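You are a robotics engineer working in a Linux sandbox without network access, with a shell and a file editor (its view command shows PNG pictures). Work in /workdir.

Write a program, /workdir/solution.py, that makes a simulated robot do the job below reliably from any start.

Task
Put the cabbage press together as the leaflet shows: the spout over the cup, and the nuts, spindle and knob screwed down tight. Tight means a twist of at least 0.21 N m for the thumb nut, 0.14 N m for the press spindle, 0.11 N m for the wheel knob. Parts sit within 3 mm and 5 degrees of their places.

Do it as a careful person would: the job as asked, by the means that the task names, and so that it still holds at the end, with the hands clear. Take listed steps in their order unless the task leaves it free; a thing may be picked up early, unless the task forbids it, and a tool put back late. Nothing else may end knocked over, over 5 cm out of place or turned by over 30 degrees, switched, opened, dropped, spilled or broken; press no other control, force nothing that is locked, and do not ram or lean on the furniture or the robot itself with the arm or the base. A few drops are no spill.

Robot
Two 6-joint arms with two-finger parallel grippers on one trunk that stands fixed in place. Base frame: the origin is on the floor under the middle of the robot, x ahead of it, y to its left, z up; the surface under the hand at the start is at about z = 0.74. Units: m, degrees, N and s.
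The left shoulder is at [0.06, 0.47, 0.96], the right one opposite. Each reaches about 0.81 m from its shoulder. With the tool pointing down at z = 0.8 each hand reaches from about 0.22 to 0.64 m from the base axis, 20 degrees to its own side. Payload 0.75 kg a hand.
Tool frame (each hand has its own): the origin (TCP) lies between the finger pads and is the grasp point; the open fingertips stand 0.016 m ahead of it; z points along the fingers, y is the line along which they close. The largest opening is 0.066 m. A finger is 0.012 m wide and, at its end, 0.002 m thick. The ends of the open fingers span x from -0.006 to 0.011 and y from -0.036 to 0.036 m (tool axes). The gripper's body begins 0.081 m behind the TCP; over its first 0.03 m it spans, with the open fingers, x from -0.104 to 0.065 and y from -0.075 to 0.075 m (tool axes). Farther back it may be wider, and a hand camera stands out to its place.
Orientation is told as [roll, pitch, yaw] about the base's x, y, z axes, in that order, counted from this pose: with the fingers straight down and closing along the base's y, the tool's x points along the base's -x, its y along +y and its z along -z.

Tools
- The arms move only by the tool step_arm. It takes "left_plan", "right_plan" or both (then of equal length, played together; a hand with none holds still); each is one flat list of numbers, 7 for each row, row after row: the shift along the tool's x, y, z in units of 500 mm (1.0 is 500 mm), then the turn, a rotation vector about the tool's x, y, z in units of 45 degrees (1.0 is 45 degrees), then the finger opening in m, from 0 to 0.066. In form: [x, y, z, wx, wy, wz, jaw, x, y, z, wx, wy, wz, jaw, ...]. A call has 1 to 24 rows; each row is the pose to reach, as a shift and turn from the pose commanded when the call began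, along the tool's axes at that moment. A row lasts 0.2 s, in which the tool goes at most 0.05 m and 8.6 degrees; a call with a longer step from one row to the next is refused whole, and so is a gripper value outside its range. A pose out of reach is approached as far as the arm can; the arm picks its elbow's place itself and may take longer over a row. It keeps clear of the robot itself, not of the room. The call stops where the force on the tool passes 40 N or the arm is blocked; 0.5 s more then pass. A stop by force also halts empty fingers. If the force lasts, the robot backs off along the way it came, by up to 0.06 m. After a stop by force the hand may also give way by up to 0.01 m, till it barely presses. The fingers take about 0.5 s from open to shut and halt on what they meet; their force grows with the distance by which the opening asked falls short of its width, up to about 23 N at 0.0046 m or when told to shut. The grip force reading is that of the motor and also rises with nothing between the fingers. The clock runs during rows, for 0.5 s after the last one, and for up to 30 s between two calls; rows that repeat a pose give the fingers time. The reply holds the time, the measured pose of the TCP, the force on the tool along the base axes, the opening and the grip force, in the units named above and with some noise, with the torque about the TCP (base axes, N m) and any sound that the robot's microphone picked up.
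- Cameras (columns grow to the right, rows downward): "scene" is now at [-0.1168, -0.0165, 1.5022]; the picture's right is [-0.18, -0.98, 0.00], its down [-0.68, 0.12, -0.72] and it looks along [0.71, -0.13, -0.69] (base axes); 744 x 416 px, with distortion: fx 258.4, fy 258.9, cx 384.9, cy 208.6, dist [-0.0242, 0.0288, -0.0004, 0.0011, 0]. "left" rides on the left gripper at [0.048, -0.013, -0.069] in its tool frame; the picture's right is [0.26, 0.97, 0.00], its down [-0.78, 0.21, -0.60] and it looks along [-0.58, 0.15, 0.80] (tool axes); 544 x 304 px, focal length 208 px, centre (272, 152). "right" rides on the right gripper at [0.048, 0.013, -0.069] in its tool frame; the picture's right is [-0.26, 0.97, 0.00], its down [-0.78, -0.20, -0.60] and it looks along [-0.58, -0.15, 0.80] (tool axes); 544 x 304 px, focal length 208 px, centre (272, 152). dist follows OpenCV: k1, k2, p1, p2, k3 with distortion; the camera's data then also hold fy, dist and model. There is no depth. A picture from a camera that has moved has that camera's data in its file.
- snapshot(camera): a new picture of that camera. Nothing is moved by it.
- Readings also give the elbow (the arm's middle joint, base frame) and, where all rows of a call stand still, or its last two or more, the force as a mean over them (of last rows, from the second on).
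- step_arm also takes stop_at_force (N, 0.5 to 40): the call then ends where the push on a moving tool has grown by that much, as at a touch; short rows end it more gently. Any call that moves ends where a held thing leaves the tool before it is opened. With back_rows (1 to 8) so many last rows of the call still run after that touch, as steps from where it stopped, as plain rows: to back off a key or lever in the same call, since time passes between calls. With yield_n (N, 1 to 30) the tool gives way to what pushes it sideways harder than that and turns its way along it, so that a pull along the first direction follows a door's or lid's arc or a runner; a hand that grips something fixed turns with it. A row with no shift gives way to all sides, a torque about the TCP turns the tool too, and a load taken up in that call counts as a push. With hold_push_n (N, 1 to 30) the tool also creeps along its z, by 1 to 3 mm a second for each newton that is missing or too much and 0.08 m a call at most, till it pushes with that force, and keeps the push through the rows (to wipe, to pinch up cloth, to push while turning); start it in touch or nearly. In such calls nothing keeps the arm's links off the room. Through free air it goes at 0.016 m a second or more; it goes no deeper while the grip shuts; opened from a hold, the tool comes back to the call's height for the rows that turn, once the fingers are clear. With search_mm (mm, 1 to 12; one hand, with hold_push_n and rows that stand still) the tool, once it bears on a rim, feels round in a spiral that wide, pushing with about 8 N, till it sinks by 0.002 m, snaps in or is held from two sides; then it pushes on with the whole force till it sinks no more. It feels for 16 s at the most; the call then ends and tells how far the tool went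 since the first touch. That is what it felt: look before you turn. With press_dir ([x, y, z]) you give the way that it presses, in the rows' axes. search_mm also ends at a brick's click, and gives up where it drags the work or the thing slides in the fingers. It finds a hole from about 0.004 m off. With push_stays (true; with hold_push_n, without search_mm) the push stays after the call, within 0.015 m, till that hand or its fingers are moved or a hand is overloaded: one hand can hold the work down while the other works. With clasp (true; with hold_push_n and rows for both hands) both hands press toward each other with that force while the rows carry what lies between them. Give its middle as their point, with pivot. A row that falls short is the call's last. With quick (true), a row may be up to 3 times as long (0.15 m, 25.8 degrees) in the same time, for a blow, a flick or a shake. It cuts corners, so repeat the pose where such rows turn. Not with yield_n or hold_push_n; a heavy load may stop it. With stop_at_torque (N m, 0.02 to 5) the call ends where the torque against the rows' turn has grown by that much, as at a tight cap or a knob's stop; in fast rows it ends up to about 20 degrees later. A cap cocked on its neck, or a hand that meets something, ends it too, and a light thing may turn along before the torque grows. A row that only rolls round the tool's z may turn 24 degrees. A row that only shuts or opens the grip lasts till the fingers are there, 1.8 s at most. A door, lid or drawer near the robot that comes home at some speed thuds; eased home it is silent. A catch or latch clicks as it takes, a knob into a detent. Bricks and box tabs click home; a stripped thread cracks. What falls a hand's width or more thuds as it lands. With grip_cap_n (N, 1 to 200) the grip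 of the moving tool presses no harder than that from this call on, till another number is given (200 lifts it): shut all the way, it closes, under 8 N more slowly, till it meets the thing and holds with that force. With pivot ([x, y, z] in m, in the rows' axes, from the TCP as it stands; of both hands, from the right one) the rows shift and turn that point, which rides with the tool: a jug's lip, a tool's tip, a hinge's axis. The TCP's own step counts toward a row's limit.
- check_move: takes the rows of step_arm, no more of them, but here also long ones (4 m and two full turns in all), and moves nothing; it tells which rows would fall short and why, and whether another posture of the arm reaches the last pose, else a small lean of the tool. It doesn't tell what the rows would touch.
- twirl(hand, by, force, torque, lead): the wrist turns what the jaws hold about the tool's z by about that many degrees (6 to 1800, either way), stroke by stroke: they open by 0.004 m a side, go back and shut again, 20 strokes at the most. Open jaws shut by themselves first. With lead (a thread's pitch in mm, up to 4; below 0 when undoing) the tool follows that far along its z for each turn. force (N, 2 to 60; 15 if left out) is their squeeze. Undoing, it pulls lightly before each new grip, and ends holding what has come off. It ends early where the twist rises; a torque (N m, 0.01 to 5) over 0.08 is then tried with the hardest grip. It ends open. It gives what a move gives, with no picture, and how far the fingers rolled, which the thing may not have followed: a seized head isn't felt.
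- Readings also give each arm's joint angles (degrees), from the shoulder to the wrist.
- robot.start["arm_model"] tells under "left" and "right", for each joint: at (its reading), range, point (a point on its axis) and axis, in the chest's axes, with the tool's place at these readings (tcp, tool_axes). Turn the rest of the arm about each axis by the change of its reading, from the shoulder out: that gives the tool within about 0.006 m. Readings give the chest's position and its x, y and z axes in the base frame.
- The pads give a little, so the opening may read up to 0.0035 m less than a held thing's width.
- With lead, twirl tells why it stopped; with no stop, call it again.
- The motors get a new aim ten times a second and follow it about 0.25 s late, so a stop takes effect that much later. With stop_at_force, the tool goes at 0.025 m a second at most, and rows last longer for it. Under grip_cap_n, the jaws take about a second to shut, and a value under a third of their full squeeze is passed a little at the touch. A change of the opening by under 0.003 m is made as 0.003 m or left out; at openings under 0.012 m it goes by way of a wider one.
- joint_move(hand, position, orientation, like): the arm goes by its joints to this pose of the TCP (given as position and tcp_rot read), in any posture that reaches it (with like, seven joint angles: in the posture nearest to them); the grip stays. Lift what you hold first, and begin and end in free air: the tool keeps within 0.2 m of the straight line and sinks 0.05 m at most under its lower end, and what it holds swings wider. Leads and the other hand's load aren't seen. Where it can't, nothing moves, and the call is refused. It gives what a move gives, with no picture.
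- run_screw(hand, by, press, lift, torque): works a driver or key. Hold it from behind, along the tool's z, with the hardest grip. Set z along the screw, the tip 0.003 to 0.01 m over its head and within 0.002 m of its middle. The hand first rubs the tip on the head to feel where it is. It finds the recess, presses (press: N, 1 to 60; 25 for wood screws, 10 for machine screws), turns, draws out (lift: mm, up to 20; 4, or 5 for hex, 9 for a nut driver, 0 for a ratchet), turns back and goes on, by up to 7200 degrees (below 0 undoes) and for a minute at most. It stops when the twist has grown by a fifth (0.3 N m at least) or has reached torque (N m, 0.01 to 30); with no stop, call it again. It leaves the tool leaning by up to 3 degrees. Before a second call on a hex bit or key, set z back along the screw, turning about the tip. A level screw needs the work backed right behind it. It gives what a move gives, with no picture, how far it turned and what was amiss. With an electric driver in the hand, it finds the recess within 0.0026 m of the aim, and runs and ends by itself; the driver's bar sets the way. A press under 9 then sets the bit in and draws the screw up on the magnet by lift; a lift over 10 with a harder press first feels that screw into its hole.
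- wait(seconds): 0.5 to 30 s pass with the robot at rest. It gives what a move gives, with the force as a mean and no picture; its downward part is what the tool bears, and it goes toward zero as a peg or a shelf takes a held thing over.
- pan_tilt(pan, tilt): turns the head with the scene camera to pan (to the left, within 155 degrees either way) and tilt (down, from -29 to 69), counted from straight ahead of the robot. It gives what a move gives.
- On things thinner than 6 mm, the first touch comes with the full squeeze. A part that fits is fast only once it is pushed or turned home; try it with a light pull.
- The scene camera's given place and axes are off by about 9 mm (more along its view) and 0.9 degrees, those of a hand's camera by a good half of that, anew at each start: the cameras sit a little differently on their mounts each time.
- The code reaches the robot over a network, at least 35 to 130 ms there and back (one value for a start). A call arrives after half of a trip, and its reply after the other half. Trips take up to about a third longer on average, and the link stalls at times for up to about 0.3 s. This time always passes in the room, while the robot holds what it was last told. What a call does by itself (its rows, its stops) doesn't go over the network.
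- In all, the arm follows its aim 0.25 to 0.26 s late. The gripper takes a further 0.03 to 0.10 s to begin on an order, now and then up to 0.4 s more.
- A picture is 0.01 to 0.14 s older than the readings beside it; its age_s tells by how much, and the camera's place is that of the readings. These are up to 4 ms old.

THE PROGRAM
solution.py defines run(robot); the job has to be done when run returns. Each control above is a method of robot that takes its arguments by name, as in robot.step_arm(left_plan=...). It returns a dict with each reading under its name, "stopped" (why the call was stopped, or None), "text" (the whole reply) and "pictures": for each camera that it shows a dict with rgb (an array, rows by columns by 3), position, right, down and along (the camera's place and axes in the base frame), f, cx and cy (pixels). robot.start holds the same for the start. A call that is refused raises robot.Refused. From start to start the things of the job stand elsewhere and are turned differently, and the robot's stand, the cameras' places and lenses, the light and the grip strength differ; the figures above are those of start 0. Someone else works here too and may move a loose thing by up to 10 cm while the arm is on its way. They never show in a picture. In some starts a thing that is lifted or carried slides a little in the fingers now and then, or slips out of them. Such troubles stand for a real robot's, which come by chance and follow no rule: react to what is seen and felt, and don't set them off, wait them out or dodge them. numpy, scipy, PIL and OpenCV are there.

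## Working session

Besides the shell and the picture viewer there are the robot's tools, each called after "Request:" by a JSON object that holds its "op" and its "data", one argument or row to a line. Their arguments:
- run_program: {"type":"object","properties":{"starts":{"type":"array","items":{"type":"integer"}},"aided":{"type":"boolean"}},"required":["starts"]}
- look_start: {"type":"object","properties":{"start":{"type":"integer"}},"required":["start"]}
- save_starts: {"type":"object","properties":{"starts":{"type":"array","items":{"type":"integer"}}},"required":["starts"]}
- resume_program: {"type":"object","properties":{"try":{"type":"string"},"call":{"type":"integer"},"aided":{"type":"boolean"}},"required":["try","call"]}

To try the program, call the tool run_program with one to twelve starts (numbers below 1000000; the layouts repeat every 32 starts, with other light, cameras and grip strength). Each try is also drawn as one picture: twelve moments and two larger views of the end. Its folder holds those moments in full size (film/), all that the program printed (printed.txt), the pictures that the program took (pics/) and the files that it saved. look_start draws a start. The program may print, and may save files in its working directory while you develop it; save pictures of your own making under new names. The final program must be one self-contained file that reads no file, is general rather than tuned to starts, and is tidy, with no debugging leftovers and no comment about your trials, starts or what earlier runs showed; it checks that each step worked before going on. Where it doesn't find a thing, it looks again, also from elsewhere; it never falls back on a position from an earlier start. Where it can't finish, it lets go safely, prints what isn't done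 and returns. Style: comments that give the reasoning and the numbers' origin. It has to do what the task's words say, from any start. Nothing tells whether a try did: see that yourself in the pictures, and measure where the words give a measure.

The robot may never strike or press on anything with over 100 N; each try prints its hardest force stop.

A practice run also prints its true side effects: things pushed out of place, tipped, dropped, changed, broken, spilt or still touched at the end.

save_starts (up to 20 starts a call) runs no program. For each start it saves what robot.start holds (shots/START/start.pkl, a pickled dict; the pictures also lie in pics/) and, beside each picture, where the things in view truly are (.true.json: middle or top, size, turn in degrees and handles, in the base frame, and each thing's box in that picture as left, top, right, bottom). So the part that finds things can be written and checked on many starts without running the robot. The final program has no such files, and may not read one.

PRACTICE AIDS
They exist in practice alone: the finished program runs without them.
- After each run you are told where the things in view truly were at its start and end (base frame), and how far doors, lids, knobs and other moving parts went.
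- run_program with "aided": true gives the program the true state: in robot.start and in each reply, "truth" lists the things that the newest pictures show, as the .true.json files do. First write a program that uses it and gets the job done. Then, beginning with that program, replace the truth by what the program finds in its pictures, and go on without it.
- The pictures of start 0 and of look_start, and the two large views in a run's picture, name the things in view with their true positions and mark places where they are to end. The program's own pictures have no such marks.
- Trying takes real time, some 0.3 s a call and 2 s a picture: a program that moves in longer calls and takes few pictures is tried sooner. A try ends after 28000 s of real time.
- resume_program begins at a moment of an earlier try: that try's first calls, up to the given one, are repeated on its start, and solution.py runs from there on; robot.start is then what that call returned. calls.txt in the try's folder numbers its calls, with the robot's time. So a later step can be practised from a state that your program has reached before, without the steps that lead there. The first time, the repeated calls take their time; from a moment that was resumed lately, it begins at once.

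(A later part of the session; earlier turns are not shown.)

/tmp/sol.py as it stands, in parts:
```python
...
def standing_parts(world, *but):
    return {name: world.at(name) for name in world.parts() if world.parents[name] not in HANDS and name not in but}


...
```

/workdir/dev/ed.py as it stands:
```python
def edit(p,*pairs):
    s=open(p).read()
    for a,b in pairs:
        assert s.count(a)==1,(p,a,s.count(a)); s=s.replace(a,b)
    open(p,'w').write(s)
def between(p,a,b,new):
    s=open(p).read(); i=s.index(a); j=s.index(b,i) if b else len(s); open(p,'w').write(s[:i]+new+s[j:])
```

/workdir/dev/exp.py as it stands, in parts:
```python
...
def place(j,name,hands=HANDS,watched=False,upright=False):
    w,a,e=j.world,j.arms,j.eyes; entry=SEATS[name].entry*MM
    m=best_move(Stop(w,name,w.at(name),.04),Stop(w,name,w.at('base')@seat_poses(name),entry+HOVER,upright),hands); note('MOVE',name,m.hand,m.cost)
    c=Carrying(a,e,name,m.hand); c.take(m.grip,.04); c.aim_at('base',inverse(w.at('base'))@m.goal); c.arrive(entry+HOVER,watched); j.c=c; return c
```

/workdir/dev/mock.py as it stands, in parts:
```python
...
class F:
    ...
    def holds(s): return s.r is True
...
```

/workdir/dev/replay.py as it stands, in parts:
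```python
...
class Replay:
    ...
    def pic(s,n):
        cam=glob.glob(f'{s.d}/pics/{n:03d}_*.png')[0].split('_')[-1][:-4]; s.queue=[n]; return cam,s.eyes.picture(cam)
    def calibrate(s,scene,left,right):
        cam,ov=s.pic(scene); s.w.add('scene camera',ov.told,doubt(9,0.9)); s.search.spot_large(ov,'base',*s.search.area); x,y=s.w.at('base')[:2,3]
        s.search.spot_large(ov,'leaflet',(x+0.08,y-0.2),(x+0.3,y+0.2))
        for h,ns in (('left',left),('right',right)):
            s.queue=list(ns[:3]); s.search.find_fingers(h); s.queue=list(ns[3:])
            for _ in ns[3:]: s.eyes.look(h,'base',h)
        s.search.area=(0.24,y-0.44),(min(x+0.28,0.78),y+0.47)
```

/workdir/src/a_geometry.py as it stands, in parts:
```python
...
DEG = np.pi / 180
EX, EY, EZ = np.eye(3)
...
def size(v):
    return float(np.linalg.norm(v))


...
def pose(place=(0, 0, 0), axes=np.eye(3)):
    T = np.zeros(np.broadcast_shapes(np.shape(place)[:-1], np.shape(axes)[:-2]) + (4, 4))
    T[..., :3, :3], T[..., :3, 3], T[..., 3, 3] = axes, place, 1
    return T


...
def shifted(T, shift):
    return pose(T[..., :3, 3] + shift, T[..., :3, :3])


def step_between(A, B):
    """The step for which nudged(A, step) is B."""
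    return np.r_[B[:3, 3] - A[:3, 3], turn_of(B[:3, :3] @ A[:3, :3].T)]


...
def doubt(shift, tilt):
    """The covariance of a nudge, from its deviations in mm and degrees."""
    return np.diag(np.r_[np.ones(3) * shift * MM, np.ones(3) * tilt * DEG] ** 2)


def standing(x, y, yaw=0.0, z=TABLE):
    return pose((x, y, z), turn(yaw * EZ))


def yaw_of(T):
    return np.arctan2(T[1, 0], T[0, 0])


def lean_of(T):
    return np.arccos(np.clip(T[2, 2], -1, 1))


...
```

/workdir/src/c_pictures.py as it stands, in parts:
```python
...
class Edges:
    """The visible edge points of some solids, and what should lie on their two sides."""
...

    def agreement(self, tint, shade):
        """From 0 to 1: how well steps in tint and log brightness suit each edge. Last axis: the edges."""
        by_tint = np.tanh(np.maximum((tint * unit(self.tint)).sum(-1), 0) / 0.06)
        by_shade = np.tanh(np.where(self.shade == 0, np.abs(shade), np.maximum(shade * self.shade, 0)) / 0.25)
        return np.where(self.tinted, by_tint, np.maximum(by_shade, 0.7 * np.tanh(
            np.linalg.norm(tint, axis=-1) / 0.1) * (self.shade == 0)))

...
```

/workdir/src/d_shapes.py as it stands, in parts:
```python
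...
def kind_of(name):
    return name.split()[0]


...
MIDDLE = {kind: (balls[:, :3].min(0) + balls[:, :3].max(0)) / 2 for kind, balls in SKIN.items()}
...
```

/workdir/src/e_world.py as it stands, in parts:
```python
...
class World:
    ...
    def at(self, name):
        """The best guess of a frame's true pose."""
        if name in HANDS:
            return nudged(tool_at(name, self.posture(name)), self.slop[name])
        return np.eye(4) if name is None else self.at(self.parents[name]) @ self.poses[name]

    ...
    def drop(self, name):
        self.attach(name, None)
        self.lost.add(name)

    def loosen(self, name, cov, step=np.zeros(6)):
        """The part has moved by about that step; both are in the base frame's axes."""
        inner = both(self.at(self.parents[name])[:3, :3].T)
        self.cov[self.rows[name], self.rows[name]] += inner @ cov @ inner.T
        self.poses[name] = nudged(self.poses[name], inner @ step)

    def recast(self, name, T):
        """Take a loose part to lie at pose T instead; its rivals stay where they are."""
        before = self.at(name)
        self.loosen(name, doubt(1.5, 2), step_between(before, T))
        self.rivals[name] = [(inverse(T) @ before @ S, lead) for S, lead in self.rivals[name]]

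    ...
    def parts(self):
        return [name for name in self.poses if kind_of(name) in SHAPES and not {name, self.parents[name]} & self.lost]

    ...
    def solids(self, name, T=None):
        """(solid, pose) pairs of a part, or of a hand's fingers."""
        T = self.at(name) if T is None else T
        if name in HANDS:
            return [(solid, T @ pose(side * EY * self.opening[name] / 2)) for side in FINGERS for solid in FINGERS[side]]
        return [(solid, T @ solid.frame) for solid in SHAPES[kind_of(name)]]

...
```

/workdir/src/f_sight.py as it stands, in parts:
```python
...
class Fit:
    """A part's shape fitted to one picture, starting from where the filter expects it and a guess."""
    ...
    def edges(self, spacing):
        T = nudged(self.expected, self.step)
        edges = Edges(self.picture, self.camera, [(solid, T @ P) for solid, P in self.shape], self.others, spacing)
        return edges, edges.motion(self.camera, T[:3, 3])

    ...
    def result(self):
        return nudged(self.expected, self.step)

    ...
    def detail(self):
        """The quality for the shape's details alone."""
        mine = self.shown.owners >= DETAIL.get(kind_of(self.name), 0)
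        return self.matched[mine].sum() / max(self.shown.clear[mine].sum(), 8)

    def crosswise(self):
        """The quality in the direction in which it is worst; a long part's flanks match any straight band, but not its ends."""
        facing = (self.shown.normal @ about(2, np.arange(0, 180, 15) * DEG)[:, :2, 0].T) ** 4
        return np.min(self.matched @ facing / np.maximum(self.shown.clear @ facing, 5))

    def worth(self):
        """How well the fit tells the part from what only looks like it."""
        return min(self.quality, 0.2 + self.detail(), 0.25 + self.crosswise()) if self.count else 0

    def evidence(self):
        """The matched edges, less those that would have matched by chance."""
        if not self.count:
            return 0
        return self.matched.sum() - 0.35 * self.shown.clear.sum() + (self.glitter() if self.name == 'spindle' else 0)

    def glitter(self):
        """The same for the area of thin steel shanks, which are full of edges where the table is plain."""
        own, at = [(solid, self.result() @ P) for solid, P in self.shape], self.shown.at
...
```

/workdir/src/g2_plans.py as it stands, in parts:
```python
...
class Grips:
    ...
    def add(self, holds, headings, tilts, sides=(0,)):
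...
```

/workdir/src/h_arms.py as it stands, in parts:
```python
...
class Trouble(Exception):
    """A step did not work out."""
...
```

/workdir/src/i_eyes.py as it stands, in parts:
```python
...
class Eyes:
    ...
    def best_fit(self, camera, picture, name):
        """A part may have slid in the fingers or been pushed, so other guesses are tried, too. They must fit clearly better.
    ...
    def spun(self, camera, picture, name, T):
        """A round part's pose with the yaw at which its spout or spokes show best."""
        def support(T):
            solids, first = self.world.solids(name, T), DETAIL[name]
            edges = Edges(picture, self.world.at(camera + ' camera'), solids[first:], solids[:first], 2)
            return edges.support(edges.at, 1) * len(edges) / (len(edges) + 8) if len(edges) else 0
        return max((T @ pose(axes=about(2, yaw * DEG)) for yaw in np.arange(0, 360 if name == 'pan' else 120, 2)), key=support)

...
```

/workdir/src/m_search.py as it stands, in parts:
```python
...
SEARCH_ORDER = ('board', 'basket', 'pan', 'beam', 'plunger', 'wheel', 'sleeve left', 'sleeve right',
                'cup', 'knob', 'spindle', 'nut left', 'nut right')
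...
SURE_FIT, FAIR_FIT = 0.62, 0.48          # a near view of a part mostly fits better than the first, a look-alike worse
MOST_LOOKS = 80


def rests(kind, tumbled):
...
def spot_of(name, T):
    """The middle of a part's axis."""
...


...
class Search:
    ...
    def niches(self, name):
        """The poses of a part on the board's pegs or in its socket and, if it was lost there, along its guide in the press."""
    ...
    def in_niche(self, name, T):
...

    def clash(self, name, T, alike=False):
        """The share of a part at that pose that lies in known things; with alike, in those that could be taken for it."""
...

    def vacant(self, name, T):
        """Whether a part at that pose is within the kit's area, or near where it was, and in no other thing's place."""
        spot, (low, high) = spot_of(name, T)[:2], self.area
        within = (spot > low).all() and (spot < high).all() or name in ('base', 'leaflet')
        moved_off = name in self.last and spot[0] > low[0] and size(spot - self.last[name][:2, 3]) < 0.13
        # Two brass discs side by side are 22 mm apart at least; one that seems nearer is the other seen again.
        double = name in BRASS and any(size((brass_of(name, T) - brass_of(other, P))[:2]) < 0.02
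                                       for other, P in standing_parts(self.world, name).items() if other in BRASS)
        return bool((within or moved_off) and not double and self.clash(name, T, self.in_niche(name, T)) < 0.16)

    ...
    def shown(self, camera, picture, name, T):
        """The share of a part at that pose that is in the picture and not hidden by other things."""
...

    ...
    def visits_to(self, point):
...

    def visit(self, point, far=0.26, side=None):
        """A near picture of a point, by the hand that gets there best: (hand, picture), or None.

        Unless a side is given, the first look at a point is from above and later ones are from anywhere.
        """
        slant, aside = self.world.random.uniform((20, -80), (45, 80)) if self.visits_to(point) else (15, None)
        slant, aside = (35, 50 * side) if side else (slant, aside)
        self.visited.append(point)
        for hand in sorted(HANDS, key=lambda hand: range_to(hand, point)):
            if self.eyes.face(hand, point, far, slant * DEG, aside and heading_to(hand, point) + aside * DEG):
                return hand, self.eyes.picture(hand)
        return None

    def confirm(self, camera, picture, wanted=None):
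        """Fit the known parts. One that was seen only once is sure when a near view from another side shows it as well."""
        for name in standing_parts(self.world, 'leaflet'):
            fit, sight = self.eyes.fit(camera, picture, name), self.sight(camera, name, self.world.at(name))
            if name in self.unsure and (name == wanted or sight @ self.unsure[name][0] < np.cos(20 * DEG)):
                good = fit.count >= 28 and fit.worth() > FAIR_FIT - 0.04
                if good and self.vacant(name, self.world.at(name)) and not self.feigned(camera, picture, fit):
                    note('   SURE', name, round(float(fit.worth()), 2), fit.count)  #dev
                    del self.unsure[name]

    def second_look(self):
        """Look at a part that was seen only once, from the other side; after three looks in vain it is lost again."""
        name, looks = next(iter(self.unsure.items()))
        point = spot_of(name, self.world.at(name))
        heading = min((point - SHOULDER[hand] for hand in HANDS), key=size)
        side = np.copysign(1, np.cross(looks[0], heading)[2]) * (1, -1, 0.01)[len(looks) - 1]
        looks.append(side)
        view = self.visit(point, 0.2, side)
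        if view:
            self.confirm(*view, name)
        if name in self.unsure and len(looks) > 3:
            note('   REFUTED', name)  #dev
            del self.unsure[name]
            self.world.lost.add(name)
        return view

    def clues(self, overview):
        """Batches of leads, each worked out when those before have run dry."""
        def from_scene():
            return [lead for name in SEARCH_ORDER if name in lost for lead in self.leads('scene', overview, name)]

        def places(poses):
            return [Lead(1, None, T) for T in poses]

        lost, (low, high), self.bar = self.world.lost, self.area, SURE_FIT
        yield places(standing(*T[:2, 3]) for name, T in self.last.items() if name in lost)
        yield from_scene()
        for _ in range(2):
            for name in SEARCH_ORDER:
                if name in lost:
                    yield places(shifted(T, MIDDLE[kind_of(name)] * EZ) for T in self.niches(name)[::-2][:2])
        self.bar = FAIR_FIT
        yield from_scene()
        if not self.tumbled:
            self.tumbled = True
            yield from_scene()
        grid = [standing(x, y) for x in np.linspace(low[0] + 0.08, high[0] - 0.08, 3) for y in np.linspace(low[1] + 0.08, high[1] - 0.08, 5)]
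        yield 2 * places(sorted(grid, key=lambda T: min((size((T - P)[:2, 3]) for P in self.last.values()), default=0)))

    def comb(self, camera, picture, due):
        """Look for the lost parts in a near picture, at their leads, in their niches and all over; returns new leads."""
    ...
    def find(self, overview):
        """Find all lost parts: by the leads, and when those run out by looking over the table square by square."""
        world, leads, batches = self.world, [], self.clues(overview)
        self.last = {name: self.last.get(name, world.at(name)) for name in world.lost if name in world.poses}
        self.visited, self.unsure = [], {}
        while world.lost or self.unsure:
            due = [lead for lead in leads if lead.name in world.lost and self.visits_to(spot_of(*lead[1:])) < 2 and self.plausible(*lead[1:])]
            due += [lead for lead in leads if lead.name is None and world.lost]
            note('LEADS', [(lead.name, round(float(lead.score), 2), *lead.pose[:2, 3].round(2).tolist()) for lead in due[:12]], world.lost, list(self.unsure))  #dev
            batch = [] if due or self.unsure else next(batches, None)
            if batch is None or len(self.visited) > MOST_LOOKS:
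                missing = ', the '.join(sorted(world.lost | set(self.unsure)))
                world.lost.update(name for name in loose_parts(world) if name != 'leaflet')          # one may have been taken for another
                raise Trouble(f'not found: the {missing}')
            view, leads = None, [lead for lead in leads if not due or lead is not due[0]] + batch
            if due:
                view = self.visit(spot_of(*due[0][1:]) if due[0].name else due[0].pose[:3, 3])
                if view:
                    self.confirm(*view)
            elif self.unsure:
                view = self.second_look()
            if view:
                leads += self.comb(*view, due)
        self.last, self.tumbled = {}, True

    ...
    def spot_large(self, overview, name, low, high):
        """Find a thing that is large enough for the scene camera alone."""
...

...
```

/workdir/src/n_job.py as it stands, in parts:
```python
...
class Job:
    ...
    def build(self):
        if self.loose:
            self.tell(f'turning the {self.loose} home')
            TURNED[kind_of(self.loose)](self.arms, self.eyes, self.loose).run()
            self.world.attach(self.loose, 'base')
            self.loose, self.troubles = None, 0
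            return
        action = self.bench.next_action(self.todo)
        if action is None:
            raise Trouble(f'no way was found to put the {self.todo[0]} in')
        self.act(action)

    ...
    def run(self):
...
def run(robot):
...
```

```bash
cd /workdir/dev; export OMP_NUM_THREADS=1 OPENBLAS_NUM_THREADS=1; cat > /tmp/e.py <<'EOF'
from ed import *
edit('../src/f_sight.py',
("""        return min(self.quality, 0.2 + self.detail(), 0.25 + self.crosswise()) if self.count else 0
""","""        if not self.count:
            return 0
        long = kind_of(self.name) == 'sleeve' and lean_of(self.result()) > 20 * DEG        # the leaflet's lines look like that
        printed = (self.shown.stuffs == 'paper').any(0).mean() * long
        return min(self.quality, 0.2 + self.detail(), 0.25 + self.crosswise()) * (1 - printed)
"""))
edit('../src/i_eyes.py',
("""            edges = Edges(picture, self.world.at(camera + ' camera'), solids[first:], solids[:first], 2)
            return edges.support(edges.at, 1) * len(edges) / (len(edges) + 8) if len(edges) else 0
""","""            edges = Edges(picture, self.world.at(camera + ' camera'), solids[first:], solids[:first] + near, 2)
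            return edges.support(edges.at, 1) * len(edges) / (len(edges) + 8) if len(edges) else 0

        near = [pair for other in self.world.parts() if other != name and size((self.world.at(other) - T)[:2, 3]) < 0.16
                for pair in self.world.solids(other)]
"""))
edit('../src/m_search.py',
("""MOST_LOOKS = 80
""","""MOST_LOOKS = 80
FAR = dict(pan=0.33)                     # from nearer, its spout may be out of the picture
"""),
("""        \"\"\"Whether a part at that pose is within the kit's area, or near where it was, and in no other thing's place.\"\"\"
        spot, (low, high) = spot_of(name, T)[:2], self.area
        within = (spot > low).all() and (spot < high).all() or name in ('base', 'leaflet')
""","""        \"\"\"Whether a part at that pose is in no other thing's place, and near where it was or, once that has been looked at, in the kit's area.\"\"\"
        spot, (low, high), niche = spot_of(name, T)[:2], self.area, self.in_niche(name, T)
        gone = niche or name not in self.last or self.visits_to(self.last[name][:3, 3])
        within = gone and (spot > low).all() and (spot < high).all() or name in ('base', 'leaflet')
"""),
("self.clash(name, T, self.in_niche(name, T)) < 0.16)","self.clash(name, T, niche) < 0.16)"),
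("""        for name in standing_parts(self.world, 'leaflet'):
            fit, sight""","""        for name in standing_parts(self.world, 'leaflet'):
            if name == wanted == 'pan':  # the first picture may not have shown the spout
                self.world.recast(name, self.eyes.spun(camera, picture, name, self.eyes.best_fit(camera, picture, name).result()))
            fit, sight"""),
("view = self.visit(point, 0.2, side)","view = self.visit(point, FAR.get(name, 0.2), side)"),
("def visit(self, point, far=0.26, side=None)","def visit(self, point, far, side=None)"),
("view = self.visit(spot_of(*due[0][1:]) if due[0].name else due[0].pose[:3, 3])","view = self.visit(spot_of(*due[0][1:]) if due[0].name else due[0].pose[:3, 3], FAR.get(due[0].name, 0.26))"),
("""        yield places(standing(*T[:2, 3]) for name, T in self.last.items() if name in lost)
""","""        # Many a straight edge looks like a fallen sleeve, so the pegs are looked at before all else.
        yield places(shifted(T, MIDDLE['sleeve'] * EZ) for name in self.last if kind_of(name) == 'sleeve' for T in self.niches(name)[:1])
        yield places(standing(*self.last[name][:2, 3]) for name in SEARCH_ORDER if name in lost and name in self.last)
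"""))
edit('../src/n_job.py',
("""        if action is None:
            raise Trouble(f'no way was found to put the""","""        if action is None:
            self.world.drop(self.todo[0])                # it may have been mistaken
            raise Trouble(f'no way was found to put the"""))
EOF
python3 -c "import sys; sys.path.insert(0,'.'); exec(open('/tmp/e.py').read())"; grep -n "visit(" ../src/*.py mock.py | cut -c1-140; grep -n "'leaflet'\|leaflet=" ../src/d_shapes.py
python3 -c "import sys; sys.path.insert(0,'.'); exec(open('/tmp/t272.py').read().replace('s.last={','s.visited=[np.array([0.52,0.28,0])]; s.last={'))" 2>&1 | grep -v "fit b\|picture" | cut -c1-200
cat > /tmp/t272b.py <<'EOF'
from replay import *
R=Replay('066_start272'); S['quiet']=True
R.calibrate(11,[15,17,19,20,23,26,28,30],[34,36,38,39,44,46,49,51])
w=R.w
s=R.search; s.tumbled=True; s.bar=SURE_FIT
cam,ov=R.pic(162); s.spot_large(ov,'base',*s.area); print(w.at('base')[:3,3])
w.add('basket',standing(0.561,0.264),doubt(3,1)); w.lost={'pan'}; s.last={'pan':standing(0.385,0.24)}; w.add('pan',standing(0.385,0.24),doubt(3,1))
w.add('board',standing(0.593,-0.252,-84*DEG),doubt(3,1))
S['quiet']=False
nums=sorted(int(f.split('/')[-1][:3]) for f in glob.glob(R.d+'/pics/*.png'))
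for n in [n for n in nums if 164<=n<=203]:
    t=time.time(); cam,p=R.pic(n); print('PIC',n,cam,list(s.unsure),w.lost)
    s.confirm(cam,p,'pan'); s.comb(cam,p,[])
    if 'pan' not in w.lost: print('   pan',w.at('pan')[:3,3],round(yaw_of(w.at('pan'))/DEG), 'worth', round(float(Fit(w,cam+' camera',p,'pan').run().worth()),2), round(time.time()-t,1),'s')
    if 'pan' not in w.lost and not s.unsure: w.lost={'pan'}
EOF
python3 -c "import sys; sys.path.insert(0,'.'); exec(open('/tmp/t272b.py').read())" 2>&1 | grep -v "fit \|picture" | cut -c1-200
```

```text
../src/m_search.py:238:    def visit(self, point, far, side=None):
../src/m_search.py:270:        view = self.visit(point, FAR.get(name, 0.2), side)
../src/m_search.py:336:                view = self.visit(spot_of(*due[0][1:]) if due[0].name else due[0].pose[:3, 3], FAR.get(due[0].name, 0
31:    leaflet=[Block('paper', (0, 1), (-210, 210), (0, 305), axes=about(1, 30 * DEG))])
[ 0.409 -0.017  0.74 ] [0.637 0.07  0.74 ]
PIC 496 left [] {'sleeve left'}
        prove sleeve left: q=0.44 d=0.44 c=0.23 n=40 ev=2 [0.568 0.18  0.801] 0 lean 0 x 0.38  
        prove sleeve left: q=0.77 d=0.47 c=0.29 n=59 ev=12 [0.623 0.225 0.755] 62 lean 86 x 0.58 askew 
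PIC 498 left [] {'sleeve left'}
PIC 500 left [] {'sleeve left'}
        prove sleeve left: q=0.47 d=0.47 c=0.43 n=72 ev=5 [0.6   0.147 0.801] 0 lean 0 x 0.41  
PIC 502 left [] {'sleeve left'}
PIC 504 left [] {'sleeve left'}
        prove sleeve left: q=1.27 d=1.19 c=0.29 n=42 ev=22 [ 0.589 -0.25   0.812] -84 lean 0 x 0.94  
   at [ 0.589 -0.25   0.752] -84 worth 1.19
PIC 507 left ['sleeve left'] set()
        fit sleeve left: out of sight
   at [ 0.589 -0.25   0.752] -84 worth 0.0
[ 0.409 -0.017  0.74 ]
PIC 164 left [] {'pan'}
        prove pan: q=0.88 d=0.65 c=0.82 n=262 ev=113 [0.422 0.285 0.756] 169 lean 0 x 0.78  
   pan [0.433 0.283 0.739] 169 worth 0.66 1.8 s
PIC 166 left ['pan'] set()
   SURE pan 0.64 268
   pan [0.433 0.285 0.739] -18 worth 0.63 0.6 s
PIC 168 left [] {'pan'}
PIC 170 left [] {'pan'}
        prove pan: q=0.97 d=0.41 c=0.80 n=287 ev=139 [0.443 0.284 0.756] 0 lean 0 x 0.94  
        prove pan: q=0.97 d=0.42 c=0.81 n=286 ev=138 [0.443 0.284 0.756] 0 lean 0 x 0.94  
PIC 173 left [] {'pan'}
        prove pan: q=0.88 d=0.50 c=0.86 n=248 ev=105 [0.422 0.286 0.756] 172 lean 0 x 0.78  
        prove pan: q=0.88 d=0.50 c=0.84 n=248 ev=106 [0.422 0.286 0.756] 172 lean 0 x 0.78  
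PIC 175 left [] {'pan'}
PIC 177 left [] {'pan'}
        prove pan: q=0.84 d=0.67 c=0.76 n=257 ev=105 [0.421 0.287 0.756] 165 lean 0 x 0.71  
   pan [0.432 0.284 0.739] 165 worth 0.67 2.5 s
PIC 179 left ['pan'] set()
   SURE pan 0.56 257
   pan [0.432 0.285 0.739] -19 worth 0.66 1.0 s
PIC 181 left [] {'pan'}
PIC 184 left [] {'pan'}
PIC 186 left [] {'pan'}
        prove pan: q=0.90 d=0.61 c=0.81 n=261 ev=115 [0.421 0.286 0.756] 169 lean 0 x 0.81  
        prove pan: q=0.90 d=0.61 c=0.81 n=261 ev=116 [0.421 0.286 0.756] 169 lean 0 x 0.82  
        prove pan: q=0.90 d=0.61 c=0.81 n=261 ev=115 [0.421 0.286 0.756] 169 lean 0 x 0.81  
PIC 188 left [] {'pan'}
        prove pan: q=0.90 d=0.53 c=0.77 n=254 ev=110 [0.442 0.281 0.756] -21 lean 0 x 0.84  
        prove pan: q=0.90 d=0.68 c=0.75 n=253 ev=109 [0.442 0.282 0.756] -19 lean 0 x 0.84  
   pan [0.432 0.285 0.739] -19 worth 0.68 3.1 s
PIC 190 left ['pan'] set()
   pan [0.432 0.284 0.738] -5 worth 0.52 0.9 s
PIC 192 left ['pan'] set()
   SURE pan 0.48 279
   pan [0.431 0.284 0.739] -11 worth 0.46 0.9 s
PIC 195 left [] {'pan'}
        prove pan: q=0.87 d=0.87 c=0.83 n=234 ev=93 [0.42  0.286 0.756] 171 lean 0 x 0.8  
   pan [0.431 0.284 0.74 ] 171 worth 0.87 2.0 s
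PIC 197 left ['pan'] set()
   SURE pan 0.47 257
   pan [0.432 0.285 0.739] -19 worth 0.37 0.9 s
PIC 199 left [] {'pan'}
        prove pan: q=0.86 d=0.40 c=0.91 n=281 ev=112 [0.442 0.283 0.755] -6 lean 0 x 0.83  
        prove pan: q=0.86 d=0.41 c=0.91 n=282 ev=112 [0.442 0.283 0.755] -5 lean 0 x 0.82  
PIC 201 left [] {'pan'}
        prove pan: q=0.96 d=0.45 c=0.77 n=281 ev=133 [0.442 0.283 0.756] -9 lean 0 x 0.89  
        prove pan: q=0.95 d=0.45 c=0.78 n=279 ev=131 [0.442 0.283 0.755] -9 lean 0 x 0.9  
PIC 203 left [] {'pan'}
        prove pan: q=0.83 d=0.83 c=0.70 n=229 ev=85 [0.42  0.286 0.756] 171 lean 0 x 0.76  
   pan [0.431 0.284 0.74 ] 171 worth 0.83 1.7 s
```

```bash
cd /workdir/dev; export OMP_NUM_THREADS=1 OPENBLAS_NUM_THREADS=1; cat > /tmp/e.py <<'EOF'
from ed import *
edit('../src/c_pictures.py',
("""    def agreement(self, tint, shade):""","""    def against(self, stuff):
        return (self.stuffs == stuff).any(0)

    def agreement(self, tint, shade):"""))
edit('../src/f_sight.py',
("""        printed = (self.shown.stuffs == 'paper').any(0).mean() * long
        return min(self.quality, 0.2 + self.detail(), 0.25 + self.crosswise()) * (1 - printed)
""","""        return min(self.quality, 0.2 + self.detail(), 0.25 + self.crosswise()) * (1 - long * self.shown.against('paper').mean())
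"""),
("""        return self.matched[mine].sum() / max(self.shown.clear[mine].sum(), 8)
""","""        slats = self.shown.against('wood') & (self.name == 'pan')        # the basket's look like a spout
        return self.matched[mine & ~slats].sum() / max(self.shown.clear[mine].sum(), 8)
"""))
edit('../src/i_eyes.py',
("return edges.support(edges.at, 1) * len(edges) / (len(edges) + 8) if len(edges) else 0","return edges.support(edges.at, 1) * (~edges.against('wood')).sum() / (len(edges) + 8) if len(edges) else 0"))
EOF
python3 -c "import sys; sys.path.insert(0,'.'); exec(open('/tmp/e.py').read())"; python3 -c "import sys; sys.path.insert(0,'.'); exec(open('/tmp/t272b.py').read())" 2>&1 | grep -v "fit \|picture" | cut -c1-200; grep -n "spun" ../src/*.py | cut -c1-170
```

```text
[ 0.409 -0.017  0.74 ]
PIC 164 left [] {'pan'}
        prove pan: q=0.88 d=0.65 c=0.82 n=262 ev=113 [0.422 0.285 0.756] 169 lean 0 x 0.78  
   pan [0.433 0.283 0.739] 169 worth 0.66 2.7 s
PIC 166 left ['pan'] set()
   pan [0.433 0.285 0.739] 13 worth 0.42 1.1 s
PIC 168 left ['pan'] set()
   pan [0.432 0.284 0.738] -71 worth 0.23 1.1 s
PIC 170 left ['pan'] set()
   pan [0.432 0.284 0.739] -38 worth 0.32 0.8 s
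PIC 173 left ['pan'] set()
   pan [0.433 0.284 0.739] 172 worth 0.53 0.8 s
PIC 175 left ['pan'] set()
   pan [0.432 0.285 0.739] -21 worth 0.46 0.8 s
PIC 177 left ['pan'] set()
   SURE pan 0.83 259
   pan [0.431 0.284 0.739] 172 worth 0.83 1.1 s
PIC 179 left [] {'pan'}
PIC 181 left [] {'pan'}
PIC 184 left [] {'pan'}
PIC 186 left [] {'pan'}
        prove pan: q=0.90 d=0.63 c=0.81 n=262 ev=116 [0.421 0.286 0.756] 169 lean 0 x 0.81  
   pan [0.431 0.284 0.739] 169 worth 0.63 1.4 s
PIC 188 left ['pan'] set()
   pan [0.432 0.285 0.739] 16 worth 0.37 0.6 s
PIC 190 left ['pan'] set()
   pan [0.432 0.284 0.738] -70 worth 0.24 0.6 s
PIC 192 left ['pan'] set()
   pan [0.431 0.285 0.739] -35 worth 0.35 0.7 s
PIC 195 left ['pan'] set()
   SURE pan 0.86 234
   pan [0.431 0.284 0.739] 171 worth 0.87 0.6 s
PIC 197 left [] {'pan'}
        prove pan: q=0.90 d=0.41 c=0.78 n=266 ev=114 [0.442 0.288 0.756] 14 lean 0 x 0.85  
PIC 199 left [] {'pan'}
PIC 201 left [] {'pan'}
PIC 203 left [] {'pan'}
        prove pan: q=0.83 d=0.83 c=0.70 n=227 ev=85 [0.42  0.286 0.756] 171 lean 0 x 0.77  
   pan [0.431 0.284 0.74 ] 171 worth 0.83 1.7 s
../src/g3_bench.py:4:# Where the press stands while it is built. A nut can be spun only with the fingers upright, and no arm
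../src/i_eyes.py:104:    def spun(self, camera, picture, name, T):
../src/j_skills.py:187:                world.recast(name, self.eyes.spun(hand, self.eyes.picture(hand), name, world.at(name)))
../src/m_search.py:179:                fit = fit_from(self.eyes.spun(camera, picture, name, fit.result()))
../src/m_search.py:255:                self.world.recast(name, self.eyes.spun(camera, picture, name, self.eyes.best_fit(camera, picture, name).result()))
```

```bash
cd /workdir/dev; export OMP_NUM_THREADS=1 OPENBLAS_NUM_THREADS=1; cat > /tmp/e.py <<'EOF'
from ed import *
edit('../src/m_search.py',
("""            if name == wanted == 'pan':  # the first picture may not have shown the spout
                self.world.recast(name, self.eyes.spun(camera, picture, name, self.eyes.best_fit(camera, picture, name).result()))
            fit, sight = self.eyes.fit(camera, picture, name), self.sight(camera, name, self.world.at(name))
""","""            fit, sight = self.eyes.fit(camera, picture, name), self.sight(camera, name, self.world.at(name))
            if name == wanted == 'pan' and fit.holds() and fit.worth() < SURE_FIT:       # the first picture may have missed the spout
                T = self.world.at(name)
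                self.world.loosen(name, doubt(0, 4 * EZ), step_between(T, self.eyes.spun(camera, picture, name, T)))
                fit = self.eyes.fit(camera, picture, name)
"""))
EOF
python3 -c "import sys; sys.path.insert(0,'.'); exec(open('/tmp/e.py').read())"; python3 -c "import sys; sys.path.insert(0,'.'); exec(open('/tmp/t272b.py').read())" 2>&1 | grep "pan \[\|SURE" | cut -c1-200
cat > /tmp/t272c.py <<'EOF'
from replay import *
R=Replay('066_start272'); S['quiet']=True
R.calibrate(11,[15,17,19,20,23,26,28,30],[34,36,38,39,44,46,49,51])
w=R.w; s=R.search; s.tumbled=True
cam,ov=R.pic(162)
w.add('board',standing(0.593,-0.252,-84*DEG),doubt(3,1))
w.lost={'sleeve left','pan'}; s.last={'sleeve left':standing(0.52,0.28),'pan':standing(0.38,0.24)}; w.add('sleeve left',standing(0.52,0.28),doubt(3,1))
for b in islice(s.clues(ov),4): print([(l.name,l.pose[:3,3].round(3)) for l in b]); s.visited+=[l.pose[:3,3] for l in b]
EOF
python3 -c "import sys; sys.path.insert(0,'.'); exec(open('/tmp/t272c.py').read())" 2>&1 | cut -c1-300; cat stub.py; cat sum.py | head -40
```

```text
   pan [0.433 0.283 0.739] 169 worth 0.66 2.0 s
   pan [0.432 0.284 0.739] -32 worth 0.34 0.5 s
   pan [0.432 0.284 0.739] -71 worth 0.24 0.5 s
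   pan [0.432 0.284 0.739] -40 worth 0.36 0.5 s
   SURE pan 0.53 248
   pan [0.432 0.284 0.739] 172 worth 0.53 0.5 s
   pan [0.431 0.284 0.74 ] 166 worth 0.67 2.1 s
   pan [0.431 0.285 0.739] 13 worth 0.28 0.7 s
   pan [0.431 0.285 0.739] -71 worth 0.23 0.9 s
   pan [0.431 0.285 0.739] -34 worth 0.27 0.6 s
   SURE pan 0.63 262
   pan [0.431 0.285 0.739] 169 worth 0.63 0.6 s
   pan [0.431 0.285 0.74 ] 14 worth 0.43 3.0 s
   pan [0.431 0.285 0.739] -70 worth 0.24 0.5 s
   pan [0.431 0.285 0.739] -34 worth 0.31 0.5 s
   SURE pan 0.86 234
   pan [0.431 0.285 0.739] 171 worth 0.86 0.6 s
   pan [0.43  0.284 0.74 ] 171 worth 0.83 2.2 s
[(None, array([ 0.587, -0.192,  0.812]))]
[(None, array([0.38, 0.24, 0.74])), (None, array([0.52, 0.28, 0.74]))]
[('pan', array([0.424, 0.282, 0.74 ])), ('pan', array([0.408, 0.26 , 0.74 ])), ('pan', array([0.67 , 0.137, 0.74 ])), ('sleeve left', array([0.487, 0.246, 0.75 ])), ('sleeve left', array([0.485, 0.198, 0.75 ])), ('sleeve left', array([0.617, 0.1  , 0.75 ])), ('sleeve left', array([0.629, 0.192, 0.74
[]
import sys; sys.path[:0]=['/workdir/dev','/workdir/src']
from rec import *
from n_job import *
"""sum.py RUN [STARTS]: one paragraph per start"""
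import sys,glob,re; sys.path[:0]=['/workdir/dev','/workdir/src']
from rec import *
from g3_bench import *
from t2 import NAMES,merged
import lay
def errs(d,s):
    if not os.path.exists(d+'/layout.pkl'): return 'NO SURVEY'
    P,front=pickle.load(open(d+'/layout.pkl','rb')); tr=merged(lay.things(s%32)); o=''; off=np.zeros(2)
    for n,T in P.items():
        c=[np.array(t['centre']) for t in tr if NAMES.get(t['name'])==kind_of(n)]
        if not c or n=='leaflet': continue
        m=carry(T,MIDDLE[kind_of(n)]*([0,0,1] if n=='pan' else 1)); e=min(size((m-x)[:2]) for x in c)
        if e>(.016 if n=='pan' else .010 if n=='spindle' else .008) or n[:3] in('sle','nut','cup','kno') and lean_of(T)>.2: o+=f' {n}:{e*1000:.0f}mm@({m[0]:.3f},{m[1]:.3f}) lean {lean_of(T)/DEG:.0f}'
    return f"front {front-P['base'][0,3]:.2f}"+o
for d in sorted(glob.glob(f'/workdir/runs/{sys.argv[1]}_start*'),key=lambda d:int(d.split('start')[1])):
    s=int(d.split('start')[1])
    if sys.argv[2:] and str(s) not in sys.argv[2:]: continue
    o=''
    for k,l in enumerate(open(d+'/log.txt'),1):
        if l.startswith('SURVEYED'): o+=f'S{float(l.split()[2]):.0f} '
        elif l.startswith('ACTION'):
            m=re.match(r"ACTION (put|relay) ([a-z ]+) \('(.)\w+', np.float64\(([-\d.]+)",l)
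            if m: o+=('~' if m[1]=='relay' else '')+f'{m[2][:3]}{m[2].split()[1][0].upper() if " " in m[2] else ""}:{m[3]}{m[4]} '
            else: o+='>>'+','.join('%.2f'%float(x) for x in re.findall(r'-?\d+\.\d*',l)[:2])+' '
        elif l.startswith('TROUBLE'): o+=f'[{k}: {l[8:58].strip()}] '
        m=re.search(r' t=([\d.]+)',l)
        if m: t=m[1]
    print(f'{s}/{s%32}',errs(d,s),'|',o,'t',t)
```

```bash
cd /workdir; cp -r src bak/c16c_src; cp dev/stub.py solution.py
```

```text
(no output)
```

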